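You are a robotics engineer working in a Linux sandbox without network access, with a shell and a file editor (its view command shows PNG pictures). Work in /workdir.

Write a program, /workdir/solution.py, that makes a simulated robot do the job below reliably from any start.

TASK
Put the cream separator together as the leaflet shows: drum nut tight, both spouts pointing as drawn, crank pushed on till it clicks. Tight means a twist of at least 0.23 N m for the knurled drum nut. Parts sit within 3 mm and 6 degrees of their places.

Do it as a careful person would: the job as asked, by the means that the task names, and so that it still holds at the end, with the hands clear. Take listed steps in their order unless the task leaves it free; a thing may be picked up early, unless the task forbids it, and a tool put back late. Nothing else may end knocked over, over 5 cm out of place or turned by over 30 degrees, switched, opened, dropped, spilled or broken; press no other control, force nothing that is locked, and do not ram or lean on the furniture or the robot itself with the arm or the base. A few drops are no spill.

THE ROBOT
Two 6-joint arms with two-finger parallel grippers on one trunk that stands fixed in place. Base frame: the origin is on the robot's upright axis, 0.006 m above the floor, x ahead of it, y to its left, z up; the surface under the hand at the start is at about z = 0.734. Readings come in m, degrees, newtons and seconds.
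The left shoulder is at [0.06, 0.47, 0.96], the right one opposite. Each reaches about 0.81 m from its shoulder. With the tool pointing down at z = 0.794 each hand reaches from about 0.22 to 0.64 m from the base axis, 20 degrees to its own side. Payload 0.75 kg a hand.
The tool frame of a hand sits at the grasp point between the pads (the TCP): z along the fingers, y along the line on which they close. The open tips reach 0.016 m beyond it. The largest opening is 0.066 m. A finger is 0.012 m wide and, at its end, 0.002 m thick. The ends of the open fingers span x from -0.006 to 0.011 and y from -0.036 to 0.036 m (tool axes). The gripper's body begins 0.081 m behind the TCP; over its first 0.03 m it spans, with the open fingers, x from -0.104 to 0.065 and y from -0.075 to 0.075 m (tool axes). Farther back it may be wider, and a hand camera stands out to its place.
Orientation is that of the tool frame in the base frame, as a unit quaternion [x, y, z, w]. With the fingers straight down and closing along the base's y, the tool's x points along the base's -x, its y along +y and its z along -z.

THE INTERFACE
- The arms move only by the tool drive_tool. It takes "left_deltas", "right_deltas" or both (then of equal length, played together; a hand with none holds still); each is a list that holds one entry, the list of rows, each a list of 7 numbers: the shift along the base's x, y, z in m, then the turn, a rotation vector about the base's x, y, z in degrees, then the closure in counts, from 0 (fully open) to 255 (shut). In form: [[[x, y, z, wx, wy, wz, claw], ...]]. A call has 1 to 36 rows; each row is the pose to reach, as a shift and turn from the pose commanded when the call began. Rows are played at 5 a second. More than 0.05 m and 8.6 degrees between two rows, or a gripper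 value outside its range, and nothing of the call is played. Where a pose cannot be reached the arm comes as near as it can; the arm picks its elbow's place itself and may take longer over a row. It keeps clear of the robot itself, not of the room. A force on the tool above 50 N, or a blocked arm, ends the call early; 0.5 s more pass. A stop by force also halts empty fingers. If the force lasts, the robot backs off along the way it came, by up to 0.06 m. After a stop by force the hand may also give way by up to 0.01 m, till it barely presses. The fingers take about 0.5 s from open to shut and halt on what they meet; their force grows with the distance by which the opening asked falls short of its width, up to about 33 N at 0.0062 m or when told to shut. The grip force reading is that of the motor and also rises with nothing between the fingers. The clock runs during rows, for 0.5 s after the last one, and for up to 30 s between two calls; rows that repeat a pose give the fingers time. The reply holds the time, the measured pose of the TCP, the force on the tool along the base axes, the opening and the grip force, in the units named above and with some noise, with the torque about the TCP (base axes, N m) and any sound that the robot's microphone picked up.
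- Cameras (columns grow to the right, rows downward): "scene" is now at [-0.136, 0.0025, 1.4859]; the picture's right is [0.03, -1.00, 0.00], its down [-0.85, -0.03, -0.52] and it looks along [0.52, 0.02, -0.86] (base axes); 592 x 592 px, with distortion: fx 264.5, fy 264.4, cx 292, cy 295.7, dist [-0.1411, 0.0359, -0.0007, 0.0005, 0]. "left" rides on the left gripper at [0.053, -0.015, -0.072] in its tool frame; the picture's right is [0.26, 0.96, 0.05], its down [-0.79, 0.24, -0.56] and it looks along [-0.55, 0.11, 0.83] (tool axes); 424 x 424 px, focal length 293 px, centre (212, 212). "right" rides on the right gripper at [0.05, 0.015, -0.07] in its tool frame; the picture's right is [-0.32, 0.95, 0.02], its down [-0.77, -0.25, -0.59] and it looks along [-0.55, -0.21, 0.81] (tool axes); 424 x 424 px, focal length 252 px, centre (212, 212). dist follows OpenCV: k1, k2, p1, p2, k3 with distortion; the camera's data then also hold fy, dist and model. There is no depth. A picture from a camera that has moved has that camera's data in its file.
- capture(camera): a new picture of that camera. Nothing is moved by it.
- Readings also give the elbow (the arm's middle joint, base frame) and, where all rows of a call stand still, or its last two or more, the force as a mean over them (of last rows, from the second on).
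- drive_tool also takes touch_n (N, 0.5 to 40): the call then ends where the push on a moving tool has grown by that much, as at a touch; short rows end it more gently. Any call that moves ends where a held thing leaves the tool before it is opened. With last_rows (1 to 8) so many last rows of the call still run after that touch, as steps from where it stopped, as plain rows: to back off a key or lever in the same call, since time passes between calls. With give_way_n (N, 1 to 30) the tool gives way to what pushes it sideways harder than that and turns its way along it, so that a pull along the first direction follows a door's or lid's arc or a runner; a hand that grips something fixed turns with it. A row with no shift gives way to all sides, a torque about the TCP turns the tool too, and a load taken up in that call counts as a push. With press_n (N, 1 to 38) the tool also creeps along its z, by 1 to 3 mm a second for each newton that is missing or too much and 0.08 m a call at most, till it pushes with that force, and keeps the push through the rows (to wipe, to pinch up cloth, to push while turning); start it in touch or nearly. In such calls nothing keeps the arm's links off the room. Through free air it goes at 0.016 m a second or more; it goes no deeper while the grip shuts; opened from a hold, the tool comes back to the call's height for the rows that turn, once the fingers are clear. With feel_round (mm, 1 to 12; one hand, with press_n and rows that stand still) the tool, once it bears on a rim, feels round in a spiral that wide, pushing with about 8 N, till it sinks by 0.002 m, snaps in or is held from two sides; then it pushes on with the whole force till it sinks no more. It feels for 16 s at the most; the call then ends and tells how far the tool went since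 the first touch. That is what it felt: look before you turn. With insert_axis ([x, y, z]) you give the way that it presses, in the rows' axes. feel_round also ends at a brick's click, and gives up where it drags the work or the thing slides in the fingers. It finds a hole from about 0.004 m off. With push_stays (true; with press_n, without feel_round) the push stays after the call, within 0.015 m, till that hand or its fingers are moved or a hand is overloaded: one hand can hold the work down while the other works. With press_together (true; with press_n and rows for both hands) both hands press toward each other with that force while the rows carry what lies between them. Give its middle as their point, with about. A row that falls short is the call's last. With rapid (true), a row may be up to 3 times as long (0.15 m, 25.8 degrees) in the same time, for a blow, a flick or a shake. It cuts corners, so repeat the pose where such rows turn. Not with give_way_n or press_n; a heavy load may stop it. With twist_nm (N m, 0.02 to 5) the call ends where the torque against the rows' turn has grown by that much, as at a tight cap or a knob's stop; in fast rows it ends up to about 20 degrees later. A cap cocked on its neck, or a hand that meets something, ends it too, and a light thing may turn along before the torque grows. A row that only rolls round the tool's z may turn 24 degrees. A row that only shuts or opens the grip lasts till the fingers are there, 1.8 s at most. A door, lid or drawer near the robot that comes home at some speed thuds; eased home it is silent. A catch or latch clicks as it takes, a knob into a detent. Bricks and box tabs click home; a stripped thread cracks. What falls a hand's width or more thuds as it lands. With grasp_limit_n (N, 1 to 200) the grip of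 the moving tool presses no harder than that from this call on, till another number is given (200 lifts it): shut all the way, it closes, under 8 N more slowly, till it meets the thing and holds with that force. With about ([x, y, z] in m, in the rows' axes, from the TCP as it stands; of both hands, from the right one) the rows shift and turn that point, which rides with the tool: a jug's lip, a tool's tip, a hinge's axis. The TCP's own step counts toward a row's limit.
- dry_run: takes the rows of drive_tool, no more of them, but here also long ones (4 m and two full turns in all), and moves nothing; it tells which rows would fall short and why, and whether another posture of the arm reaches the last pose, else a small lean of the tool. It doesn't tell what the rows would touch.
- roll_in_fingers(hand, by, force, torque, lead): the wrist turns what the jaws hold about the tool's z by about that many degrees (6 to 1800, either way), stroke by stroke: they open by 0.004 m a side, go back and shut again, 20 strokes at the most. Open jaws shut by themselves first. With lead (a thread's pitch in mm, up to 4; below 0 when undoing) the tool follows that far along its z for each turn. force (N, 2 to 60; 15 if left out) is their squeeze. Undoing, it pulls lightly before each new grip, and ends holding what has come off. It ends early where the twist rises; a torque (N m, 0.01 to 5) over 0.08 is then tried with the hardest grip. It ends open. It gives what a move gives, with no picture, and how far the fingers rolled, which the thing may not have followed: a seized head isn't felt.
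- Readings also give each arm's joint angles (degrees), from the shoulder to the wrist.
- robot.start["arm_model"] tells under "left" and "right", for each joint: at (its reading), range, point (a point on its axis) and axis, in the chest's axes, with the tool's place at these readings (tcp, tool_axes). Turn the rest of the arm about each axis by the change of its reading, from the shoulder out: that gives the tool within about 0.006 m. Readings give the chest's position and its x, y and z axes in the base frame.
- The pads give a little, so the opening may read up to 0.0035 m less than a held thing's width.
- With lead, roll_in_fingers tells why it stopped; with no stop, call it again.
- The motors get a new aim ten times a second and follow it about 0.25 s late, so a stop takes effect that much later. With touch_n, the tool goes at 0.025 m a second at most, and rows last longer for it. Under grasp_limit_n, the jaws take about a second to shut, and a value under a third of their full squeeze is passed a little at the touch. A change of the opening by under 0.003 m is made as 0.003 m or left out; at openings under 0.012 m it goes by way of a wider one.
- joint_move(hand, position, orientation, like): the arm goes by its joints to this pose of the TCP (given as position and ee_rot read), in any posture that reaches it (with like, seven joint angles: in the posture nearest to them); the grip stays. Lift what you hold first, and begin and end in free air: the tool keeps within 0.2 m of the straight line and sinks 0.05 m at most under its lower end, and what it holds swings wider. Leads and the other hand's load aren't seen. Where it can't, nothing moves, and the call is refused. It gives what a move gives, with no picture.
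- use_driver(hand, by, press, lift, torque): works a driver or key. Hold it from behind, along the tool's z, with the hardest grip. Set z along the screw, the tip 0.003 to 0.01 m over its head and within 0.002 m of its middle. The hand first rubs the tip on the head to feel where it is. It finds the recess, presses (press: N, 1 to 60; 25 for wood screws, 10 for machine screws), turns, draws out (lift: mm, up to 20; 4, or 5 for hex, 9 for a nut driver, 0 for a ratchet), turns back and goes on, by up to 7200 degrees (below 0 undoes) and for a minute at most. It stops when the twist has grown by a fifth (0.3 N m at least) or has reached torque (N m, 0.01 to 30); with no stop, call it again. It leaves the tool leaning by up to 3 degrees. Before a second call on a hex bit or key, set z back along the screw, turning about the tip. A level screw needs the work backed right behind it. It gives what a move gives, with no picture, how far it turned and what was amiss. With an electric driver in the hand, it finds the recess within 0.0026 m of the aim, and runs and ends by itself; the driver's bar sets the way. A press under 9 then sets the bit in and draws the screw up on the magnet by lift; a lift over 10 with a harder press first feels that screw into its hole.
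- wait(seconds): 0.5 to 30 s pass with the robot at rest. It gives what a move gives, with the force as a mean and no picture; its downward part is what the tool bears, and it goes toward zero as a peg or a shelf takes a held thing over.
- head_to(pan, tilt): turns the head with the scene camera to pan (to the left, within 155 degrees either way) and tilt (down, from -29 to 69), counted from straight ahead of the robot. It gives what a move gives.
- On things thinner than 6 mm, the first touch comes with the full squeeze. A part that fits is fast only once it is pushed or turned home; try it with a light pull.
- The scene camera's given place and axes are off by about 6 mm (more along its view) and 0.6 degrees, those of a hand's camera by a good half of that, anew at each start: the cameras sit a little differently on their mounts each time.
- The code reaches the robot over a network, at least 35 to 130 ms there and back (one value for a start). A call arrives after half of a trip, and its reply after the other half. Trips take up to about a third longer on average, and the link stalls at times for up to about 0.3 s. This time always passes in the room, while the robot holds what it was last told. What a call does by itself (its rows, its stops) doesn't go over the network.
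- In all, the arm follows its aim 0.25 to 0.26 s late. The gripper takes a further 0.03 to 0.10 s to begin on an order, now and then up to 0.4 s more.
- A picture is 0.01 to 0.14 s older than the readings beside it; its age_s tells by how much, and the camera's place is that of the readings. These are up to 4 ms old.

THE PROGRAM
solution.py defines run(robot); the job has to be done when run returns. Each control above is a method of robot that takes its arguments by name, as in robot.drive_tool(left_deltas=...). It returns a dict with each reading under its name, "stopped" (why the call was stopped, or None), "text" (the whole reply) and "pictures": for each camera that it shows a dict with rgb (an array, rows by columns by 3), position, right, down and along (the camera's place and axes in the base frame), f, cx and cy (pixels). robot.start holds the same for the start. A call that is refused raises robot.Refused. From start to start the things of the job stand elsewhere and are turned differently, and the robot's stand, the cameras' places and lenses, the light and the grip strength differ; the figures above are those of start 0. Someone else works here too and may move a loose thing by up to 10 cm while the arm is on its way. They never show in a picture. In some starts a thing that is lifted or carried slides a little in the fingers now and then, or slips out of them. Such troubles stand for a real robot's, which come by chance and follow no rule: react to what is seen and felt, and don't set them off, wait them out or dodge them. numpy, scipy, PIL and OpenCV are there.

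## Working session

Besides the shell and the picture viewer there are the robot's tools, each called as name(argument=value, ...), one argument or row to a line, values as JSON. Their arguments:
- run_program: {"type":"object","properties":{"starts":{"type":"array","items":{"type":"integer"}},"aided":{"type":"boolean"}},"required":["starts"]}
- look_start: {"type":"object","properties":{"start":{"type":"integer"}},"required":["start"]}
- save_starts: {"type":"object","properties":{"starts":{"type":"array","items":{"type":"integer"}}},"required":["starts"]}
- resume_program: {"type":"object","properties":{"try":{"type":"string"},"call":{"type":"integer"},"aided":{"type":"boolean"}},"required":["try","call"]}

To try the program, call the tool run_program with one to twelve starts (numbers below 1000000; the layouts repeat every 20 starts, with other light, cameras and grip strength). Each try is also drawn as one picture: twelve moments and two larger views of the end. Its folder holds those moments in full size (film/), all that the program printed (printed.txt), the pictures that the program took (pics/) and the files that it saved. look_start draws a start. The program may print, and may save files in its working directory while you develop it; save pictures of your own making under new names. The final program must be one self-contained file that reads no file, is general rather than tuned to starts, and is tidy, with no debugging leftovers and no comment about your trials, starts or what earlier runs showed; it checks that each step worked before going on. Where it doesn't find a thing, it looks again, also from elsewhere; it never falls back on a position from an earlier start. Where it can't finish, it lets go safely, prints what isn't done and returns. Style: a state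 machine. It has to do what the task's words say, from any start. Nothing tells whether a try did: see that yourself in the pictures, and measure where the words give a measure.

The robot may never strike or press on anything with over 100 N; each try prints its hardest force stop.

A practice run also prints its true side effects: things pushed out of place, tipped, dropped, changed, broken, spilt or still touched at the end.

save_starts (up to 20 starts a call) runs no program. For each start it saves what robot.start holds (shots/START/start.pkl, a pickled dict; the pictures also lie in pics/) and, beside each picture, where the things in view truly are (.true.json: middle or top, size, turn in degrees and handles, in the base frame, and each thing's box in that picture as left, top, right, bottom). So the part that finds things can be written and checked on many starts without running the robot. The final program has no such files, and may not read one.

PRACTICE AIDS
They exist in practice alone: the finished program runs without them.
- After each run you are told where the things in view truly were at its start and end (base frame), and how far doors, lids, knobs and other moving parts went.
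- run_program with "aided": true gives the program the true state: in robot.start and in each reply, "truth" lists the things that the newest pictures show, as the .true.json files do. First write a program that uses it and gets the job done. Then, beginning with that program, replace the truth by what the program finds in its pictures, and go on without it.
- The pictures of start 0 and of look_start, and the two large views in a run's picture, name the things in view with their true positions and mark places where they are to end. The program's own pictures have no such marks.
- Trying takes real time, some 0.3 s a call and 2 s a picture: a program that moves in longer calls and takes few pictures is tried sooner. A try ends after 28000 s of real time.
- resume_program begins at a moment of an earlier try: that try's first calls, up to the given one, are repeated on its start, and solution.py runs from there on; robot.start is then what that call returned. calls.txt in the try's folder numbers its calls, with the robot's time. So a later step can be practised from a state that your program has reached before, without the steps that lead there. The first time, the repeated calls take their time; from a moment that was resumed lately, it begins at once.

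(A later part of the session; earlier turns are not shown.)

```bash
cd /workdir && cat src/f_plan.py
```

```text
# ---------------------------------------------------------------- planning

# How a part is held, in mm of its own frame: the radius of the wall that is pinched (0: held across), the width
# between the pads, the heights between which they bear, the height of the lowest fingertip, the wall's flare.
Grip = namedtuple("Grip", "wall width band tips flare", defaults=(0,))
GRIPS = {
    "ring": Grip(35.3, 7.3, (0, 4), -2.5),
    "carrier": Grip(0, 21.2, (19, 63), 40),
    "disc": Grip(0, 58, (0, 3), -8.5),
    "top disc": Grip(0, 29.6, (19, 30), 19.3),
    "cover": Grip(0, 41, (68, 78), 68.8),
    "nut": Grip(0, 30.6, (0, 13), 2.5),
    "milk spout": Grip(59.6, 4.7, (50, 70), 57.5),
    "cream spout": Grip(59.6, 4.7, (26, 56), 39),
    "chamber": Grip(60.1, 3.8, (10, 42), 25),
    "float": Grip(0, 48, (0, 20.5), 10.5),
    "tank": Grip(97.6, 2.4, (46, 93), 70, 8),
    "plug": Grip(0, 24.2, (88, 105), 86),
    "crank": Grip(0, 7, (-6.3, 6.3), -7),
}
LEANS = (0, 15, 25, 35, 42, 49, 55, 61, 68, -30, -45, -60)
PAD = np.array(list(product(np.linspace(-6, 11.5, 15), [0], np.arange(-14, 16.1, 0.5)))) * MM
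PADS = np.array([3, 0, 7]) * MM  # where the pads bear, in the tool's frame
NOTCH = 5  # degrees between neighbouring holds
APPROACH, LIFT, MARGIN = 0.055, 0.045, 0.02
# hold: the tool in the part's frame; side: the direction from which the hand comes to the part.
Plan = namedtuple("Plan", "cost arm hold goal side", defaults=(None,) * 4)
# A place for a part, the way out of it, how far out the part hovers and its close fit begins, and the height below
# which the fingertips must not go.
Goal = namedtuple("Goal", "pose out rise entry floor")


@lru_cache(None)
def holds(kind, scale):
    """The ways to hold a part: for each its cost, the tool's poses all round it in its frame, and whether they are alike."""
    grip, size, ways = GRIPS[kind], MM * scale, []
    for lean, side, tips in product(LEANS, (1, -1) if grip.wall else (1,), {grip.tips, max(grip.tips, 0.1)}):
        tool = Pose(R=turn(Y, 180 - lean))
        tool = tool.shifted(Z * (tips * size - tool(PAD)[:, 2].min()))
        points = tool(PAD)
        bearing = points[(points[:, 2] > grip.band[0] * size) & (points[:, 2] < grip.band[1] * size)].mean(0)
        tool = tool.turned(turn(X, -side * grip.flare), bearing).shifted([-bearing[0], side * grip.wall * size, 0])
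        cost = 0.15 * ((lean - 10) / 35) ** 2 + 0.3 * (tips - grip.tips)
        if kind == "crank":
            ways.append((cost, beside_hub(tool, size), False))
        else:
            ways.append((cost, all_round(Z) @ tool, kind not in SPOUTS))
    if kind in SPOUTS:
        pipe = SHAPES[kind][1].frame
        place = Pose(pipe(Z * 26 * MM) * scale, between(X, pipe.axis))
        for lean, flip in product((-20, 0, 20, 35, 50), (0, 180)):
            ways.append((3.0, place @ all_round(X) @ Pose(R=turn(Y, 180 + lean) @ turn(Z, flip)) @ Pose(-PADS), False))
    return ways


def all_round(axis):
    return Pose(R=[turn(axis, degrees) for degrees in range(0, 360, NOTCH)])


def beside_hub(tool, size):
    """The tool on the crank's arm, from either face and either way round, as near the hub as the fingers allow."""
    tools = Pose(R=[turn(X, face) @ turn(Z, way) for face, way in product((0, 180), repeat=2)]) @ tool
    for k in range(4):
        x, _, z = tools[k](PAD * [1.15, 1, 1]).T
        tools.p[k] += [(np.sqrt(np.maximum((16 * size) ** 2 - z * z, 0)) - x).max(), -18.1 * size, 0]
    return tools


def girth(part, hold):
    """The part's width between the pads."""
    by_pipe = part.kind in SPOUTS and hold(PADS)[0] > 0.075 * part.scale
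    return (17 if by_pipe else GRIPS[part.kind].width) * MM * part.scale


def gape(part, hold):
    """The opening with which the fingers come to a part and leave it."""
    return min(WIDEST, girth(part, hold) + (0.009 if part.kind == "ring" else 0.014))


def backed(tool, distance=APPROACH):
    return tool.shifted(-tool.axis * distance)


def resting(pose, floor=-np.inf):
    return Goal(pose, Z, LIFT, 0, floor)


class Berth:
    """What it costs one arm to hold a part in one way at some places: a row for each place, a column for each hold.
    An entry begins as a lower bound and is refined when it matters."""

    def __init__(self, planner, part, ends, arm, way):
        self.planner, self.part, self.ends, self.arm = planner, part, ends, arm
        self.base_cost, self.hold, self.alike = way
        self.checks, self.choice = Counter(), {}

    @cached_property
    def tools(self):
        """For each place: the tool at the part, with the part drawn out, and backed off the part in three directions."""
        stations = []
        for pose, out, rise, _, floor in self.ends:
            tool = pose @ self.hold
            tips = tool.p[:, 2] + (tool.R[:, 2] @ PAD.T).min(1)
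            low = tool.shifted(np.maximum(0, floor - tips)[:, None] * Z)
            up = Z - tool.R[..., 1] * tool.R[:, 2:, 1]
            stations.append([low, tool.shifted(out * rise)] + [low.shifted(unit(k * up - tool.axis) * APPROACH) for k in (0, 1, 20)])
        return stations

    @cached_property
    def postures(self):
        return np.array([[self.arm.joints(tool) for tool in tools] for tools in self.tools])

    @cached_property
    def costs(self):
        strains = self.arm.strain(self.postures)
        drops = np.array([tools[0].p[:, 2] - (end.pose @ self.hold).p[:, 2] for tools, end in zip(self.tools, self.ends)])
        return np.maximum(strains[:, :2].max(1), strains[:, 2:].min(1)) + 0.05 * self.postures[:, 0, :, 5] ** 2 + 100 * drops + self.base_cost

    def side(self, end, k):
        return unit(self.tools[end][self.choice[end, k]].p[k] - self.tools[end][0].p[k])

    def refine(self, end, k):
        """Adds, at the first call, the cost of coming near things and, at the second, that of being shut in."""
        planner, arm, part, hold, q = self.planner, self.arm, self.part, self.hold[k], self.postures[end, :, k]
        things = planner.standing(part) + [part.at(self.ends[end].pose)]

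        def crowding(postures):
            return planner.crowding(arm, postures, gape(part, hold), things)

        self.checks[end, k] += 1
        if self.checks[end, k] == 1:
            near, best = crowding(q[:2]), (np.inf, 2)
            for station, penalty in ((2, 0), (3, 0.3), (4, 0.7)):
                if penalty < best[0] and near + arm.strain(q[station]) < np.inf:
                    best = min(best, (penalty + crowding([q[station]]) + crowding([0.6 * q[0] + 0.4 * q[station]]) / 2, station))
            self.costs[end, k] += near + best[0]
            self.choice[end, k] = best[1]
        elif not (planner.climb(arm.imagined(WIDEST), q[self.choice[end, k]])
                  and planner.climb(arm.imagined(girth(part, hold), part, hold.inv()), q[1])):
            self.costs[end, k] = np.inf

    def plans(self, goal):
        """Yields ever closer lower bounds of the cost of bringing the part from here to there, and at last the plan."""
        yield Plan(self.costs.min())
        while True:
            total = goal.costs + (self.costs.min() if self.alike else self.costs)
            end, k = np.unravel_index(total.argmin(), total.shape)
            j = self.costs.argmin() if self.alike else k
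            yield Plan(total.min())
            berth, entry = min((self, (0, j)), (goal, (end, k)), key=lambda option: option[0].checks[option[1]])
            if berth.checks[entry] == 2:
                break
            berth.refine(*entry)
        place = goal.ends[end]
        yield Plan(total.min(), self.arm, self.hold[j], place._replace(pose=place.pose @ self.hold[k] @ self.hold[j].inv()), self.side(0, j))


def transfer(sources, goals, limit=np.inf):
    """The cheapest way for one hand to bring a part from its berths here to its berths there."""
    for plan in merge(*map(Berth.plans, sources, goals), key=lambda plan: plan.cost):
        if plan.cost >= limit:
            return Plan(limit)
        if plan.arm:
            return plan


class Planner:
    """Chooses hands, grips, viewpoints and ways that keep clear of everything."""

    def __init__(self, world):
        self.world = world

    def other(self, arm):
        return self.world.arms[arm is self.world.arms[0]]

    def gaps(self, centres, radii, parts):
        gap = centres[:, 2] - self.world.table
        beyond = radii + 3.2 * MARGIN
        near = (cdist([part.pose.p for part in parts], centres) - beyond).min(1) < [REACH[part.kind] for part in parts]
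        for part in (*self.world.room, *compress(parts, near)):
            gap = np.minimum(gap, part.distance(centres, beyond))
        return gap - radii

    def standing(self, but=None):
        return [part for part in self.world.parts if part.place not in ("hand", "lost") and part is not but]

    def crowding(self, arm, postures, opening, parts):
        """What it costs to come near things in these postures; infinite where something would be touched."""
        cost = 0.0
        for q in postures:
            centres, radii = arm.spheres(q, opening)
            gap = self.gaps(centres, radii, parts)
            if gap.min() < 0:
                return np.inf
            finger = radii < 0.012
            near = np.maximum(0, 1 - gap / np.where(finger, 0.006 + radii / 2, 0.022)) ** 2
            cost += near[finger].max() + 4 * near[~finger].max()
        return cost

    def berths(self, part, ends):
        return [Berth(self, part, ends, arm, way) for arm in self.world.arms for way in holds(part.kind, part.scale)]

    def stroke(self, nut):
        """The hand that can turn the nut farthest at one go, and its holds from the first to the last, clockwise."""
        best = (0, None, [])
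        for arm, (cost, hold, _) in product(self.world.arms, holds(nut.kind, nut.scale)):
            hold = hold[::10 // NOTCH]
            q, back = arm.joints(nut.pose @ hold), arm.joints(backed(nut.pose @ hold))
            easy = np.maximum(arm.strain(q), arm.strain(back)) < 2.2
            easy[easy] = [self.crowding(arm, [posture], gape(nut, hold[0]), self.standing(nut)) < 2 for posture in q[easy]]
            for first in np.flatnonzero(easy):
                run = [first]
                while len(run) < 19 and easy[run[-1] - 1] and abs(q[run[-1] - 1] - q[run[-1]]).max() < 0.5:
                    run.append(run[-1] - 1)
                merit = (len(run) - 1) / (1 + 3 * cost) - arm.strain(q[run]).mean()
                best = max(best, (merit, arm, [hold[k] for k in run]), key=lambda option: option[0])
        return best[1:]

    def spots(self, part):
        """Poses in which the part would stand free on the table, the handiest first."""
        world, shape = self.world, part.at(Pose()).surface(0.02)
        others, (low, high) = self.standing(part) + world.room, world.bench.solids[0].ends[:, :2]
        places = [world.bench.pose([*xy, 0])[:2] for xy in product(*(np.arange(a + 0.08, b - 0.08, 0.035) for a, b in zip(low, high)))]
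        places.sort(key=lambda xy: np.linalg.norm((xy - world.one("body").pose.p[:2] * [0.6, 0.5]) * [0.7, 1]))
        lying = {"crank": part.pose.R, "plug": PLUG_LYING}.get(part.kind, np.eye(3))
        for xy, yaw in product(places, range(0, 360, 30) if part.kind in (*UNROUND, "plug") else [0]):
            pose = Pose([*xy, world.table - (shape @ lying[2]).min()], turn(Z, yaw) @ lying)
            points = pose(shape)
            if all(other.distance(points + Z * up, 0.03).min() > 0.018 for up in (0, 0.06, 0.12, 0.2) for other in others):
                yield pose

    def relay(self, part, sources, goals, limit):
        """The cheapest transfer to a spot on the table from which the part can later be taken to a goal."""
        best, tried = Plan(limit), 0
        least = transfer(sources, sources).cost / 2
        for spot in self.spots(part) if least < limit else ():
            second = transfer(goals[0].planner.berths(part, [resting(spot)]), goals, best.cost - least)
            if second.arm:
                first = transfer(sources, self.berths(part, [resting(spot, self.world.table + 0.2 * MM)]), best.cost - second.cost)
                best = first._replace(cost=first.cost + second.cost) if first.arm else best
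            tried += best.cost < np.inf
            if tried > 20 * (best.cost - least):
                break
        return best

    def clearance(self, arm, q):
        centres, radii = arm.spheres(q, arm.opening)
        if arm.load:
            points = arm.load.at(arm.tool(q) @ arm.hold).surface(0.02)
            centres, radii = np.vstack([centres, points]), np.r_[radii, np.full(len(points), 0.002)]
        gap = self.gaps(centres, radii, self.standing(arm.load)).min()
        return min(gap, self.apart(arm, centres, radii) - 0.02) if arm in self.world.arms else gap

    def apart(self, arm, centres, radii):
        """The distance of these spheres from the other arm and its load."""
        other = self.other(arm)
        theirs, sizes = other.spheres(other.q, other.opening)
        gap = (cdist(centres, theirs) - sizes).min(1)
        return ((np.minimum(gap, other.load.distance(centres, 0.2)) if other.load else gap) - radii).min()

    def escape(self, arm):
        """Where the hand goes to get clear of the work: straight back, or another way if that is barred."""
        tool = arm.tool()
        inward = unit((arm.shoulder - tool.p) * [1, 1, 0])
        options = []
        for rank, way in enumerate(unit([-tool.axis, Z - tool.axis, Z, 2 * Z + inward, inward - tool.axis, inward])):
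            path = [arm.joints(tool.shifted(way * distance)) for distance in (0.006, 0.014, 0.028, APPROACH)]
            brushes = sum(max(0, -self.clearance(arm, q)) for q in path)
            options.append((brushes + rank * MM + (not arm.reaches(path)), tool.shifted(way * APPROACH)))
        return min(options, key=lambda option: option[0])[1]

    def climb(self, arm, q, wanted=2 * MARGIN):
        """Postures by which the hand gains room step by step, from q out into the open; None if it is shut in."""
        path, room = [q], self.clearance(arm, q)
        while room < wanted:
            tool = arm.tool(path[-1])
            steps = [(way[2], arm.joints(tool.turned(turn(Z, yaw)).shifted(way * 0.015)))
                     for yaw, way in product((0, -6, 6), unit(list(product((0, -1, 1), (0, -1, 1), (1, 0.1)))))]
            steps = [(self.clearance(arm, step), 3 * up - arm.strain(step), step) for up, step in steps if arm.strain(step) < np.inf]
            gained, _, step = max(steps, key=lambda option: min(option[0], MARGIN) + MM * option[1], default=(-1, 0, q))
            if gained < min(room - MM, 0.004) or len(path) > 20:
                return None
            path, room = path + [step], gained
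        return path

    def route(self, arm, goal, wanted=MARGIN):
        """Postures through which the arm gets to the goal without touching anything, or None."""
        def exits(q):
            tool = arm.tool(q)
            inward = unit((arm.shoulder - tool.p) * [1, 1, 0])
            shifts = [Z * up + inward * back for up, back in product((0.04, 0.12, 0.22, 0.32, 0), (0, 0.05, 0.2)) if up or back]
            shifts += [Z * up + np.cross(Z, inward) * aside for up, aside in product((0.02, 0.25), (-0.1, 0.1))] + [-0.1 * tool.axis]
            moved = [arm.joints(tool.shifted(shift)) for shift in shifts]
            return [p for p in moved if arm.strain(p) < np.inf and self.clearance(arm, p) > MARGIN]

        @lru_cache(None)
        def clear(i, j):
            steps = np.linspace(nodes[i], nodes[j], int(arm.way(nodes[i], nodes[j]) / 0.015) + 2)[1:-1]
            return all(self.clearance(arm, q) > MARGIN - 0.003 for q in [*steps[2::5], *steps])

        out, home = (self.climb(arm, q, wanted) or self.climb(arm, q, MARGIN) for q in (arm.q, goal))
        if not out or not home:
            return None
        nodes = [out[-1], home[-1], *exits(out[-1]), *exits(home[-1])]
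        lengths = np.array([[arm.way(a, b) + 0.03 for a in nodes] for b in nodes])
        while True:
            before, chain = dijkstra(lengths, indices=1, return_predecessors=True)[1], [0]
            while chain[-1] > 1 or len(chain) == 1:
                chain.append(before[chain[-1]])
            if chain[-1] < 0:
                return self.route(arm, goal, wanted + MARGIN) if wanted < 3 * MARGIN else None
            barred = next((leg for leg in zip(chain, chain[1:]) if not clear(*sorted(leg))), None)
            if not barred:
                return out[1:] + [nodes[k] for k in chain[1:-1]] + home[::-1]
            lengths[barred] = lengths[barred[::-1]] = 0

    def viewpoint(self, arm, points, distance, dip, avoid=()):
        """A posture from which the arm's camera sees most of the points, from elsewhere than the eyes to avoid."""
        target, other = points.mean(0), self.other(arm)
        theirs, sizes = other.spheres(other.q, other.opening)
        options = []
        for swing, steeper, farther in product(range(-60, 61, 20), (-12, 0, 12, 25), (1, 1.25, 1.6, 2.1)):
            tool = arm.gaze(target, heading(target - arm.shoulder) + swing, min(dip + steeper, 85), distance * farther)
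            eye, q = tool(arm.mount.p), arm.joints(tool)
            stale = sum(max(0, 1 - angle(eye - target, old - target) / 35) for old in avoid)
            options.append((arm.strain(q) + (swing / 120) ** 2 + (steeper / 40) ** 2 + 2 * (farther - 1) + 2 * stale, q, eye))
        best = (np.inf, None)
        for cost, q, eye in sorted(options, key=lambda option: option[0]):
            if cost >= best[0]:
                break
            centres, radii = arm.spheres(q, WIDEST)
            if self.clearance(arm, q) > 0.025 and self.apart(arm, centres, radii) > 0.08:
                rays, to = unit(points - eye), theirs - eye
                hidden = ((to ** 2).sum(1) - (rays @ to.T) ** 2 < sizes ** 2).any(1)
                for part in self.standing():
                    hidden |= part.hides(points, eye)
                best = min(best, (cost + 4 * hidden.mean(), q), key=lambda option: option[0])
        return best[1]
```

```bash
cd /workdir && cat src/h_job.py
```

```text
# ---------------------------------------------------------------- the job

STEPS = ["ring", "carrier", *["disc"] * 8, "top disc", "cover", "nut", *SPOUTS, "chamber", "float", "tank", "plug", "crank"]
# The parts that are easy to see are looked for first, and clear matches go before faint ones.
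ROUNDS = (["tank", *SPOUTS, "chamber", "ring", "float"], 0.5), ([*STEPS, "stand"], 0.55), ([*STEPS, "stand"], SURE)
# Heights over the table in mm: where a part's underside ends up, and where its close fit begins.
SEATS = {"ring": (133.4, 138.4), "carrier": (138.4, 226.3), "disc": (142.8, 189.4), "top disc": (142.8, 189.4),
         "cover": (137.6, 156), "nut": (215.7, 226.3), "milk spout": (119.9, 126), "cream spout": (184.3, 190),
         "chamber": (234.4, 240.5), "float": (238.7, 245), "tank": (270.3, 276.5), "plug": (279.5, 305)}
SHAFT = (0, -74.4, 94.3), 13.6  # where the crank's hub ends up, and the shaft's length
PUSH_FITS = {"plug": 14, "crank": 11}  # over so many mm
DISC_PITCH = 4.45
BOSS = 138.4
THREAD_PITCH = 1.5
TWIST = 0.3  # N m: with a margin over what counts as tight


class Unfinished(Exception):
    """The job cannot be finished."""


class Job:
    """The state machine. Each state is a method that returns the next one."""

    def __init__(self, robot):
        self.robot = robot
        self.arms = [Arm(robot, side) for side in ("left", "right")]
        self.world = World(self.arms)
        self.planner = Planner(self.world)
        self.done, self.tries = 0, Counter()
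        self.part = self.plan = None
        self.parking = self.quitting = False
        self.source = None  # where the part in the hand came from
        self.retreat = None  # where the loaded hand goes first if a move is stopped in a close fit
        self.leaflet, self.bearings = None, {}

    def run(self, state):
        while state:
            note(kind="state", job=self, state=state.__name__)
            try:
                state = state()
            except (Stopped, self.robot.Refused) as reason:
                print(f"{state.__name__}: {reason}")
                state = self.recover
            except Unfinished as reason:
                print(f"Giving up: {reason}.")
                state = self.give_up

    # ---- means

    @property
    def arm(self):
        return self.plan.arm

    @property
    def goal(self):
        return self.plan.goal

    @property
    def height(self):
        """How far the part still is from its goal, along the way in."""
        return (self.part.pose.p - self.goal.pose.p) @ self.goal.out

    def count(self, what, limit):
        """Counts one more try of something in this step."""
        self.tries[what] += 1
        if self.tries[what] > limit:
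            raise Unfinished(f"too many tries to {what}")
        return self.tries[what]

    def picture(self, arm):
        view = View(arm, self.robot.capture(camera=arm.side)["pictures"][arm.side])
        other = self.planner.other(arm)
        view.blank(*other.spheres(other.q, other.opening))
        return view

    def travel(self, arm, goal):
        other = self.planner.other(arm)
        in_the_way = self.planner.apart(arm, *arm.spheres(goal, WIDEST)) < 0.07
        route = None if in_the_way and not other.load else self.planner.route(arm, goal)
        if route is None and not other.load:
            away = self.planner.route(other, other.rest())
            if away and other.way(other.q, other.rest()) > 0.05:
                other.sweep(away, 0.04)
            route = self.planner.route(arm, goal)
        if route is None:
            raise Stopped("no free way")
        arm.sweep(route, 0.025 if arm.load else 0.04)
        if arm.adrift and self.planner.clearance(arm, goal) > 0.025:
            arm.reset(goal)

    def look(self, arm, part, distance, dip, avoid=()):
        """A list with a picture of the part by this hand's camera, empty if it cannot get one."""
        q = self.planner.viewpoint(arm, part.surface(part.solids[0].radius / 2), distance, dip, [view.pose.p for view in avoid])
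        if q is None:
            return []
        if arm.way(arm.q, q) > 0.03:
            self.travel(arm, q)
        if arm.claw:
            arm.fingers(WIDEST)
        return [self.picture(arm)]

    def nearest(self, point):
        return sorted(self.arms, key=lambda arm: np.linalg.norm(arm.shoulder - point))

    def seats(self, step, planner):
        """The goals for this step's part: the crank fits its round shaft at any turn, the float may be let go a bit early."""
        world, kind = planner.world, STEPS[step]
        body, size = world.one("body"), MM * world.scale
        if kind == "crank":
            cranks = [Part(kind, Pose(body.point(SHAFT[0]), body.pose.R @ turn(Y, by)), world.scale) for by in range(0, 360, 6)]
            others = [part for part in world.parts if part.kind not in ("body", "crank")]
            return [Goal(crank.pose, -body.pose.R[:, 1], SHAFT[1] * size + 0.024, SHAFT[1] * size, -np.inf)
                    for crank in cranks if planner.gaps(crank.surface(), 0.012, others).min() > 0]
        height, entry = SEATS[kind]
        height += DISC_PITCH * STEPS[:step].count("disc") if "disc" in kind else 0
        pose = body.pose @ Pose(Z * height * size, turn(Z, self.bearings.get(kind, 0)))
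        top = world.table + entry * size if kind == "plug" else max(part.surface()[:, 2].max() for part in world.machine())
        floors = height + np.arange(9, 30, 4) if kind == "float" else [BOSS + 1.5]
        return [Goal(pose, Z, top + 0.024 - pose.p[2], (entry - height) * size, world.table + floor * size) for floor in floors]

    def foresee(self, step):
        """A planner for the room as it will be at this step."""
        planner = Planner(copy(self.world))
        parts = planner.world.parts = list(self.world.parts)
        for earlier in range(self.done, step):
            loose = [part for part in parts if part.kind == STEPS[earlier] and part.place != "machine"]
            parts.append(Part(STEPS[earlier], self.seats(earlier, planner)[0].pose, self.world.scale))
            parts[-1].place = "machine"
            if loose:
                parts.remove(loose[0])
        return planner

    def inspect(self, views):
        """Measures how the part lies in the hand, against the machine."""
        arm, part, world = self.arm, self.part, self.world
        machine = [] if self.parking else world.machine()
        if machine:
            world.fit(views, {}, (6, 4, 3), machine)
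        tool = views[0].pose @ arm.eye().inv()
        part.pose = tool @ arm.hold
        guesses = world.scatter(part, views, tool @ Pose(PADS), doubt((4, 1.5, 4), (6, 10, 6)))
        merit = world.track(part, views, doubt(5, 8), guesses, machine)
        arm.hold = arm.tool().inv() @ part.pose
        return merit

    def upright(self, height):
        """The tool's pose that holds the part square to its goal, at this height over it."""
        R = self.goal.pose.R if self.part.kind in UNROUND else between(self.part.pose.axis, Z) @ self.part.pose.R
        return Pose(self.goal.pose.p + self.goal.out * height, R) @ self.arm.hold.inv()

    def advance(self, tool):
        """Brings the open fingers round the part, along the tool's axis."""
        if gape(self.part, self.plan.hold) < WIDEST:
            self.arm.fingers(gape(self.part, self.plan.hold))
        for distance, within in ((30, 4), (18, 1.5), (8, 2), (0, 1)):
            if not self.arm.settle(backed(tool, distance * MM), tool.axis, within * MM):
                raise Stopped("the fingers are held back")

    def holding(self):
        return max(0.8 * MM, girth(self.part, self.plan.hold) - 4.5 * MM) < self.arm.opening < girth(self.part, self.plan.hold) + 3 * MM

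    def pinch(self):
        self.arm.fingers(0)
        if not self.holding():
            raise Stopped(f"the fingers have missed the {self.part.kind}")

    def let_go(self, place, pose):
        arm = self.arm
        arm.load, self.retreat, self.part.place, self.part.pose = None, None, place, pose
        arm.fingers(gape(self.part, self.plan.hold))
        arm.line(self.planner.escape(arm), 0.008)
        if arm.claw:
            arm.fingers(WIDEST)

    # ---- states

    def survey(self):
        world = self.world
        for arm in self.arms:
            arm.reset(arm.rest())
        self.robot.head_to(pan=0, tilt=48)
        overview = Overview(self.robot.capture(camera="scene")["pictures"]["scene"])
        centre = np.r_[overview.body(world.table), world.table + 0.1]
        views = []
        for arm in self.arms:
            for tool in survey_poses(arm, centre):
                arm.sweep([arm.inverse(tool)], 0.045)
                views.append(self.picture(arm))
            arm.sweep([arm.rest()], 0.045)
        world.find_body(views, centre)
        world.bench = Part("table", overview.table(world.one("body").pose), 1.0)
        self.leaflet = overview.leaflet(world.bench.pose)
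        world.room[1:] = [Part("walls", world.bench.pose, 1.0), self.leaflet]
        for view in views:
            view.locate()
        for kinds, least in ROUNDS:
            world.find(world.missing(kinds), views, *world.area(), least)
            world.fit(views, {part: ON_TABLE for part in world.parts}, (6, 4, 3, 2), calibrate=True)
            for view in views:
                view.doubt = STEADY_CAMERA
        world.add_holders(views)
        return self.read_leaflet

    def read_leaflet(self):
        """Reads the spouts' bearings off the drawing, till two pictures agree."""
        self.count("read the leaflet", 3)
        leaflet, views, readings = self.leaflet, [], []
        arm = self.nearest(leaflet.point(DRAWING))[0]
        for distance, dip in ((0.3, 45), (0.22, 35), (0.25, 55), (0.2, 40), (0.35, 40)):
            mark = Part("float", Pose(leaflet.point(DRAWING - 30 * X)), 1.0)
            for view in self.look(arm, mark, distance, dip, views):
                views.append(view)
                reading = read_drawing(view, leaflet)
                if reading is None:
                    continue
                for other in readings:
                    if abs(wrap(reading[1] - other[1])).max() < 4:
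                        self.bearings = dict(zip(SPOUTS, other[1] + wrap(reading[1] - other[1]) / 2))
                        note(kind="bearings", a=reading[1], b=other[1])
                        return self.choose
                readings.append(reading)
        return self.read_leaflet

    def choose(self):
        """Picks the next part, the hand and the grip; where one grip won't do, by way of a spot on the table."""
        if self.done == len(STEPS) or self.quitting:
            return self.finish
        kind, planner = STEPS[self.done], self.planner
        attempt = self.count("place the " + kind, 12)
        parts = [part for part in self.world.parts if part.kind == kind and part.place != "machine"]
        parts = [part for part in parts if part.place == "askew"] or sorted(parts, key=lambda part: part.pose.p[0])
        if self.world.missing(STEPS)[kind] or self.world.missing(STEPS) and not self.done and attempt == 1:
            return self.search
        self.plan, self.part = Plan(np.inf), parts[0]
        seats = self.seats(self.done, planner)
        berths = {part: (planner.berths(part, [resting(part.pose)]), planner.berths(part, seats)) for part in parts}
        for part in parts:
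            plan = transfer(*berths[part], self.plan.cost - 0.5)
            if plan.arm:
                self.plan, self.part = plan, part
        detour = planner.relay(self.part, *berths[self.part], self.plan.cost - 2) if self.plan.cost > 5 else Plan(np.inf)
        self.parking, self.plan = bool(detour.arm), detour if detour.arm else self.plan
        note(kind="plan", plan=self.plan)
        if not self.plan.arm:
            raise Unfinished(f"no hand can bring the {kind} to its place")
        return self.approach

    def approach(self):
        """Brings the hand before the part and checks that it is still there."""
        arm, part, world = self.arm, self.part, self.world
        if arm.claw:
            arm.fingers(WIDEST)
        self.travel(arm, arm.joints(backed(part.pose @ self.plan.hold)))
        if part.place == "askew":
            return self.grasp
        views, was = [self.picture(arm)], part.pose
        sigma = doubt((5, 5, 1.5), (0, 0, 4 * (part.kind in UNROUND)))
        if world.track(part, views, sigma, world.scatter(part, views, Pose(was.p), sigma)) < SURE:
            part.pose, part.place = was, "lost"
            return self.search
        return self.grasp if np.linalg.norm(part.pose.p - was.p) < 0.008 else self.choose

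    def grasp(self):
        arm, part, hold = self.arm, self.part, self.plan.hold
        tool = part.pose @ hold
        self.advance(tool)
        self.pinch()
        self.source = resting(part.pose) if part.place == "table" else self.seats(self.done, self.planner)[0]._replace(pose=part.pose)
        arm.load, arm.hold, part.place = part, arm.tool().inv() @ part.pose, "hand"
        arm.hold.p[1] = hold.inv().p[1]
        self.retreat = tool.shifted(self.source.out * self.source.rise)
        return self.lift

    def lift(self):
        self.arm.line(self.retreat, 0.006, False)
        if np.linalg.norm(self.arm.tool().p - self.retreat.p) > 0.018:
            raise Stopped(f"the {self.part.kind} doesn't come free")
        self.retreat = None
        return self.carry

    def carry(self):
        arm = self.arm
        self.travel(arm, arm.joints(self.goal.pose.shifted(self.goal.out * self.goal.rise) @ self.plan.hold))
        return self.align

    def align(self):
        arm, part = self.arm, self.part
        side = [] if self.parking else self.look(self.planner.other(arm), part.at(part.pose.shifted(-Z * 0.04 * self.goal.out[2])), 0.25, 30)
        self.inspect([self.picture(arm)] + side)
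        return self.lower

    def lower(self):
        arm, part, goal = self.arm, self.part, self.goal
        drop = max(0.5 * MM, PUSH_FITS.get(part.kind, 0) * MM * (not self.parking), goal.floor - self.upright(0)(PAD)[:, 2].min())
        entry, self.retreat = max(goal.entry, drop - 3 * MM), self.upright(goal.rise)
        if goal.rise - entry > 0.035 and not self.parking:
            for height in np.linspace(goal.rise - 0.008, entry + 0.016, 4):
                arm.settle(self.upright(height), -goal.out, 3 * MM)
            self.inspect([self.picture(arm), self.picture(self.planner.other(arm))])
        for height, within in ((18, 4), (12, 3), (7, 2), (3, 0.7)):
            if self.height > entry + (height - 2) * MM or height < 15:
                arm.settle(self.upright(entry + height * MM), -goal.out, within * MM)
        if part.kind == "nut" and not self.parking:
            return self.engage
        heights = [entry - depth * MM for depth in (2, 7, 17, 32, 47, 62, 77) if entry - depth * MM > drop + 2 * MM]
        for height in heights + [drop] * bool(drop < entry + 2 * MM):
            if not arm.settle(self.upright(height), -goal.out, 1.5 * MM, 0.005):
                break
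        if self.height > max(drop + 3 * MM, entry - 5 * MM) and not self.parking:
            self.count(f"fit the {part.kind}", 6)
            return self.lift
        return self.press if part.kind in PUSH_FITS and not self.parking else self.release

    def press(self):
        """Pushes the part home step by step, and harder where it doesn't move."""
        arm, force, clicks = self.arm, 5, self.part.kind == "crank"
        for _ in range(30):
            before = self.height
            arm.push(self.upright(before - 2 * MM), -self.goal.out * force)
            note(kind="press", force=force, at=self.world.one("body").local(self.part.pose.p) / MM, F=arm.reply[arm.side + "_force"], turn=arm.tool().angle(self.upright(0)))
            home = arm.reply.get("heard") if clicks else self.height < MM
            force += 4 * (before - self.height < 0.8 * MM)
            if home or force > 42 or np.linalg.norm(arm.reply[arm.side + "_force"]) > 46:
                break
        arm.line(self.upright(self.height), free=False)
        if home:
            return self.release
        self.count(f"fit the {self.part.kind}", 6)
        return self.lift

    def release(self):
        self.let_go("table" if self.parking else "put", self.goal.pose)
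        return self.choose if self.parking else self.verify

    def verify(self):
        """Measures how the part sits on the machine, with further pictures where it seems amiss."""
        part, world, seat, out = self.part, self.world, self.goal.pose, self.goal.out
        views = [self.picture(arm) for arm in self.arms]
        for arm in (None, self.planner.other(self.arm), self.arm):
            part.pose = seat
            views += self.look(arm, part, 0.22, 35, views) if arm else []
            world.fit(views, {}, (6, 4, 3), world.machine())
            spins = {"crank": (4, 60, 4), **dict.fromkeys(SPOUTS, 4)}.get(part.kind, (4, 4, 0))
            guesses = world.scatter(part, views, seat, doubt(4, spins))
            guesses += [seat.shifted(out * height) for height in np.arange(5 * MM, self.goal.entry, 5 * MM)]
            merit = world.track(part, views, doubt(5, 8), guesses, world.machine(), lambda pose: (pose.p - seat.p) @ out > -2 * MM)
            off = seat.inv() @ part.pose
            turned = off.angle(Pose()) if part.kind in SPOUTS else angle(off.R @ seat.R.T @ out, seat.R.T @ out)
            if merit > SURE and np.linalg.norm(off.p) < 2.2 * MM and turned < 3.5:
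                part.place = "machine"
                self.done += 1
                self.tries.clear()
                return self.choose
        part.place = "lost" if merit < SURE else "thread" if part.kind == "nut" else "askew"
        return self.tighten if part.place == "thread" else self.choose

    def engage(self):
        """Presses the nut lightly on the spindle while turning it, and feels by a pull whether it has taken the thread."""
        arm, goal = self.arm, self.goal
        for depth in (0, 3, 6):
            tool = self.upright(goal.entry - depth * MM)
            arm.line(tool, free=False)
            note(kind="miss", arm=arm, goal=tool)
        easy = [arm.strain(arm.joints(backed(tool).turned(turn(Z, -by), goal.pose.p))) < 3 for by in range(10, 70, 10)]
        if easy[0]:
            arm.twist(tool, goal.pose.p, 10 * (easy + [False]).index(False), 5, TWIST)
        height = self.height
        arm.push(self.upright(height + 2 * MM), Z * 5)
        note(kind="pull", at=height / MM, rose=(self.height - height) / MM)
        if self.height > height + 2 * MM:
            self.count("start the nut", 8)
            return self.lift
        arm.line(self.upright(height), free=False)
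        self.let_go("thread", Pose(goal.pose.p + Z * height))
        return self.tighten

    def tighten(self):
        """Runs the nut down stroke by stroke, till it has twice withstood the full twist."""
        nut, seat = self.part, self.goal.pose
        arm, stroke = self.planner.stroke(nut)
        if not arm:
            raise Unfinished("no hand can turn the nut")
        self.plan, span = Plan(0, arm, stroke[0], self.goal), 10 * (len(stroke) - 1)
        self.travel(arm, arm.joints(backed(nut.pose @ stroke[0])))
        self.advance(nut.pose @ stroke[0])
        torques, firm = [], 0
        while True:
            self.count("tighten the nut", 3600 // span)
            self.pinch()
            degrees, sinks = min(span, 20) if firm else span, THREAD_PITCH * MM * span / 360
            nearly = nut.pose.p[2] - sinks < seat.p[2] + MM
            stopped = not arm.twist(nut.pose @ stroke[0], seat.p, degrees, 3 if nearly else 7, TWIST)
            torques.append(arm.reply[arm.side + "_ft_torque"][2])
            firm = firm + 1 if stopped or torques[-1] - min(np.median(torques), 0.3) > TWIST else 0
            note(kind="stroke", degrees=degrees, stopped=stopped, left=(nut.pose.p[2] - seat.p[2]) / MM, T=torques[-1])
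            if firm == 2:
                break
            if not stopped:
                nut.pose.p[2] = max(seat.p[2], nut.pose.p[2] - sinks)
            arm.fingers(gape(nut, stroke[0]))
            arm.follow([arm.joints(nut.pose @ hold) for hold in stroke[int(arm.tool().angle(nut.pose @ stroke[0]) / 10)::-1]])
            arm.settle(nut.pose @ stroke[0], 0 * Z, 1.5 * MM)
        self.let_go("put", nut.pose)
        return self.verify

    def search(self):
        """Looks for what is missing: round where it was last seen, and by turns all over the table."""
        world, attempt = self.world, self.count("find the " + STEPS[self.done], 6)
        lost = [part for part in world.parts if part.place == "lost"]
        if lost and attempt % 2:
            mark, views = world.laid("tank", lost[0].pose.p), []
            near, far = self.nearest(mark.pose.p)
            for arm in (near, far, near):
                views += self.look(arm, mark, 0.34, 45 + 5 * attempt, views)
            world.parts.remove(lost[0])
            if not world.find([lost[0].kind], views, mark.pose.p[:2], (0.14, 0.14), 0.42):
                world.parts.append(lost[0])
            return self.choose
        views = []
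        for y, x in product(np.linspace(-0.5, 0.5, 5), (-0.16, 0.02, 0.2)):
            mark = world.laid("tank", world.bench.pose([x, y, 0]))
            views += self.look(self.nearest(mark.pose.p)[0], mark, 0.34, 45 + 5 * attempt)
        world.renew(views, ROUNDS)
        return self.choose

    def recover(self):
        """After a stop: feels whether the part is still held, gets the hand clear and takes up the work again."""
        self.count("get on after a stop", 10)
        if not self.plan:
            return self.read_leaflet if self.leaflet else self.survey
        arm, part = self.arm, self.part
        if arm.load:
            arm.fingers(0)
            if self.holding():
                return self.lift if self.retreat else self.carry
            self.let_go("lost", part.pose)
        elif self.planner.clearance(arm, arm.q) < 0.01:
            self.let_go({"table": "lost", "askew": "put"}.get(part.place, part.place), part.pose)
        return {"put": self.verify, "thread": self.tighten}.get(part.place, self.choose)

    def give_up(self):
        """Puts what is held back where it came from; failing that, straight down."""
        again, self.quitting = self.quitting, True
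        self.tries.clear()
        if not (self.plan and self.arm and self.arm.load):
            return self.report if again else self.finish
        if not again:
            self.plan, self.parking = self.plan._replace(goal=self.source), True
            return self.lift if self.retreat else self.carry
        with suppress(Stopped, self.robot.Refused):
            self.arm.line(self.arm.tool().shifted(Z * (self.world.table - self.part.surface()[:, 2].min())), 0.004, touch_n=10)
        return self.release

    def finish(self):
        for arm in self.arms:
            self.travel(arm, arm.rest())
        return self.report

    def report(self):
        left = Counter(STEPS[self.done:])
        print("Not done: " + ", ".join(f"{n} x {kind}" for kind, n in left.items()) if left else "The separator is put together.")


def survey_poses(arm, body):
    """The tool's poses for a first look at this arm's half of the table and at the body, all well above the work."""
    side, bearing, lowest = arm.sign, heading(body - arm.shoulder), body[2] + 0.2

    def towards(target, bearing, dip, distance, cant=0):
        tool = arm.gaze(target, bearing, dip, distance, cant)
        for _ in range(20):
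            wrist = backed(tool, arm.links[2]).p - arm.shoulder
            tool = tool.shifted(-unit(wrist * [1, 1, 0]) * max(0, np.linalg.norm(wrist) - 0.585))
            tool = tool.turned(between(tool.R @ arm.mount.R @ SIGHT, target - tool(arm.mount.p)), tool(arm.mount.p))
        return tool.shifted(Z * max(0, lowest - tool.p[2]))

    def table(x, aside, swing, dip):
        target = np.array([x, body[1] + aside * side, body[2] - 0.09])
        return towards(target, heading(target - arm.shoulder) + swing * side, dip, 0.42)

    def level(swing, lean):
        R = turn(Z, bearing + swing * side)
        return Pose(body - R @ X * 0.21 + Z * 0.2, R @ turn(Y, 180 - lean))

    return [table(0.36, 0.48, 0, 68), table(0.62, 0.46, 0, 60), table(body[0] + 0.14, 0.2, 25, 60),
            towards(body, -105 * side, 50, 0.36), table(body[0] + 0.12, 0, -25, 65),
            towards(body, bearing - 15 * side, 45, 0.32, -30 * side), towards(body, bearing, 68, 0.32),
            towards(body, bearing + 15 * side, 45, 0.32, 30 * side), level(-18, 45), level(18, 30),
            towards(body, 0, 52, 0.36), table(0.33, 0, -20, 75), table(0.35, 0.24, -90, 70)]


def run(robot):
    job = Job(robot)
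    job.run(job.survey)
```

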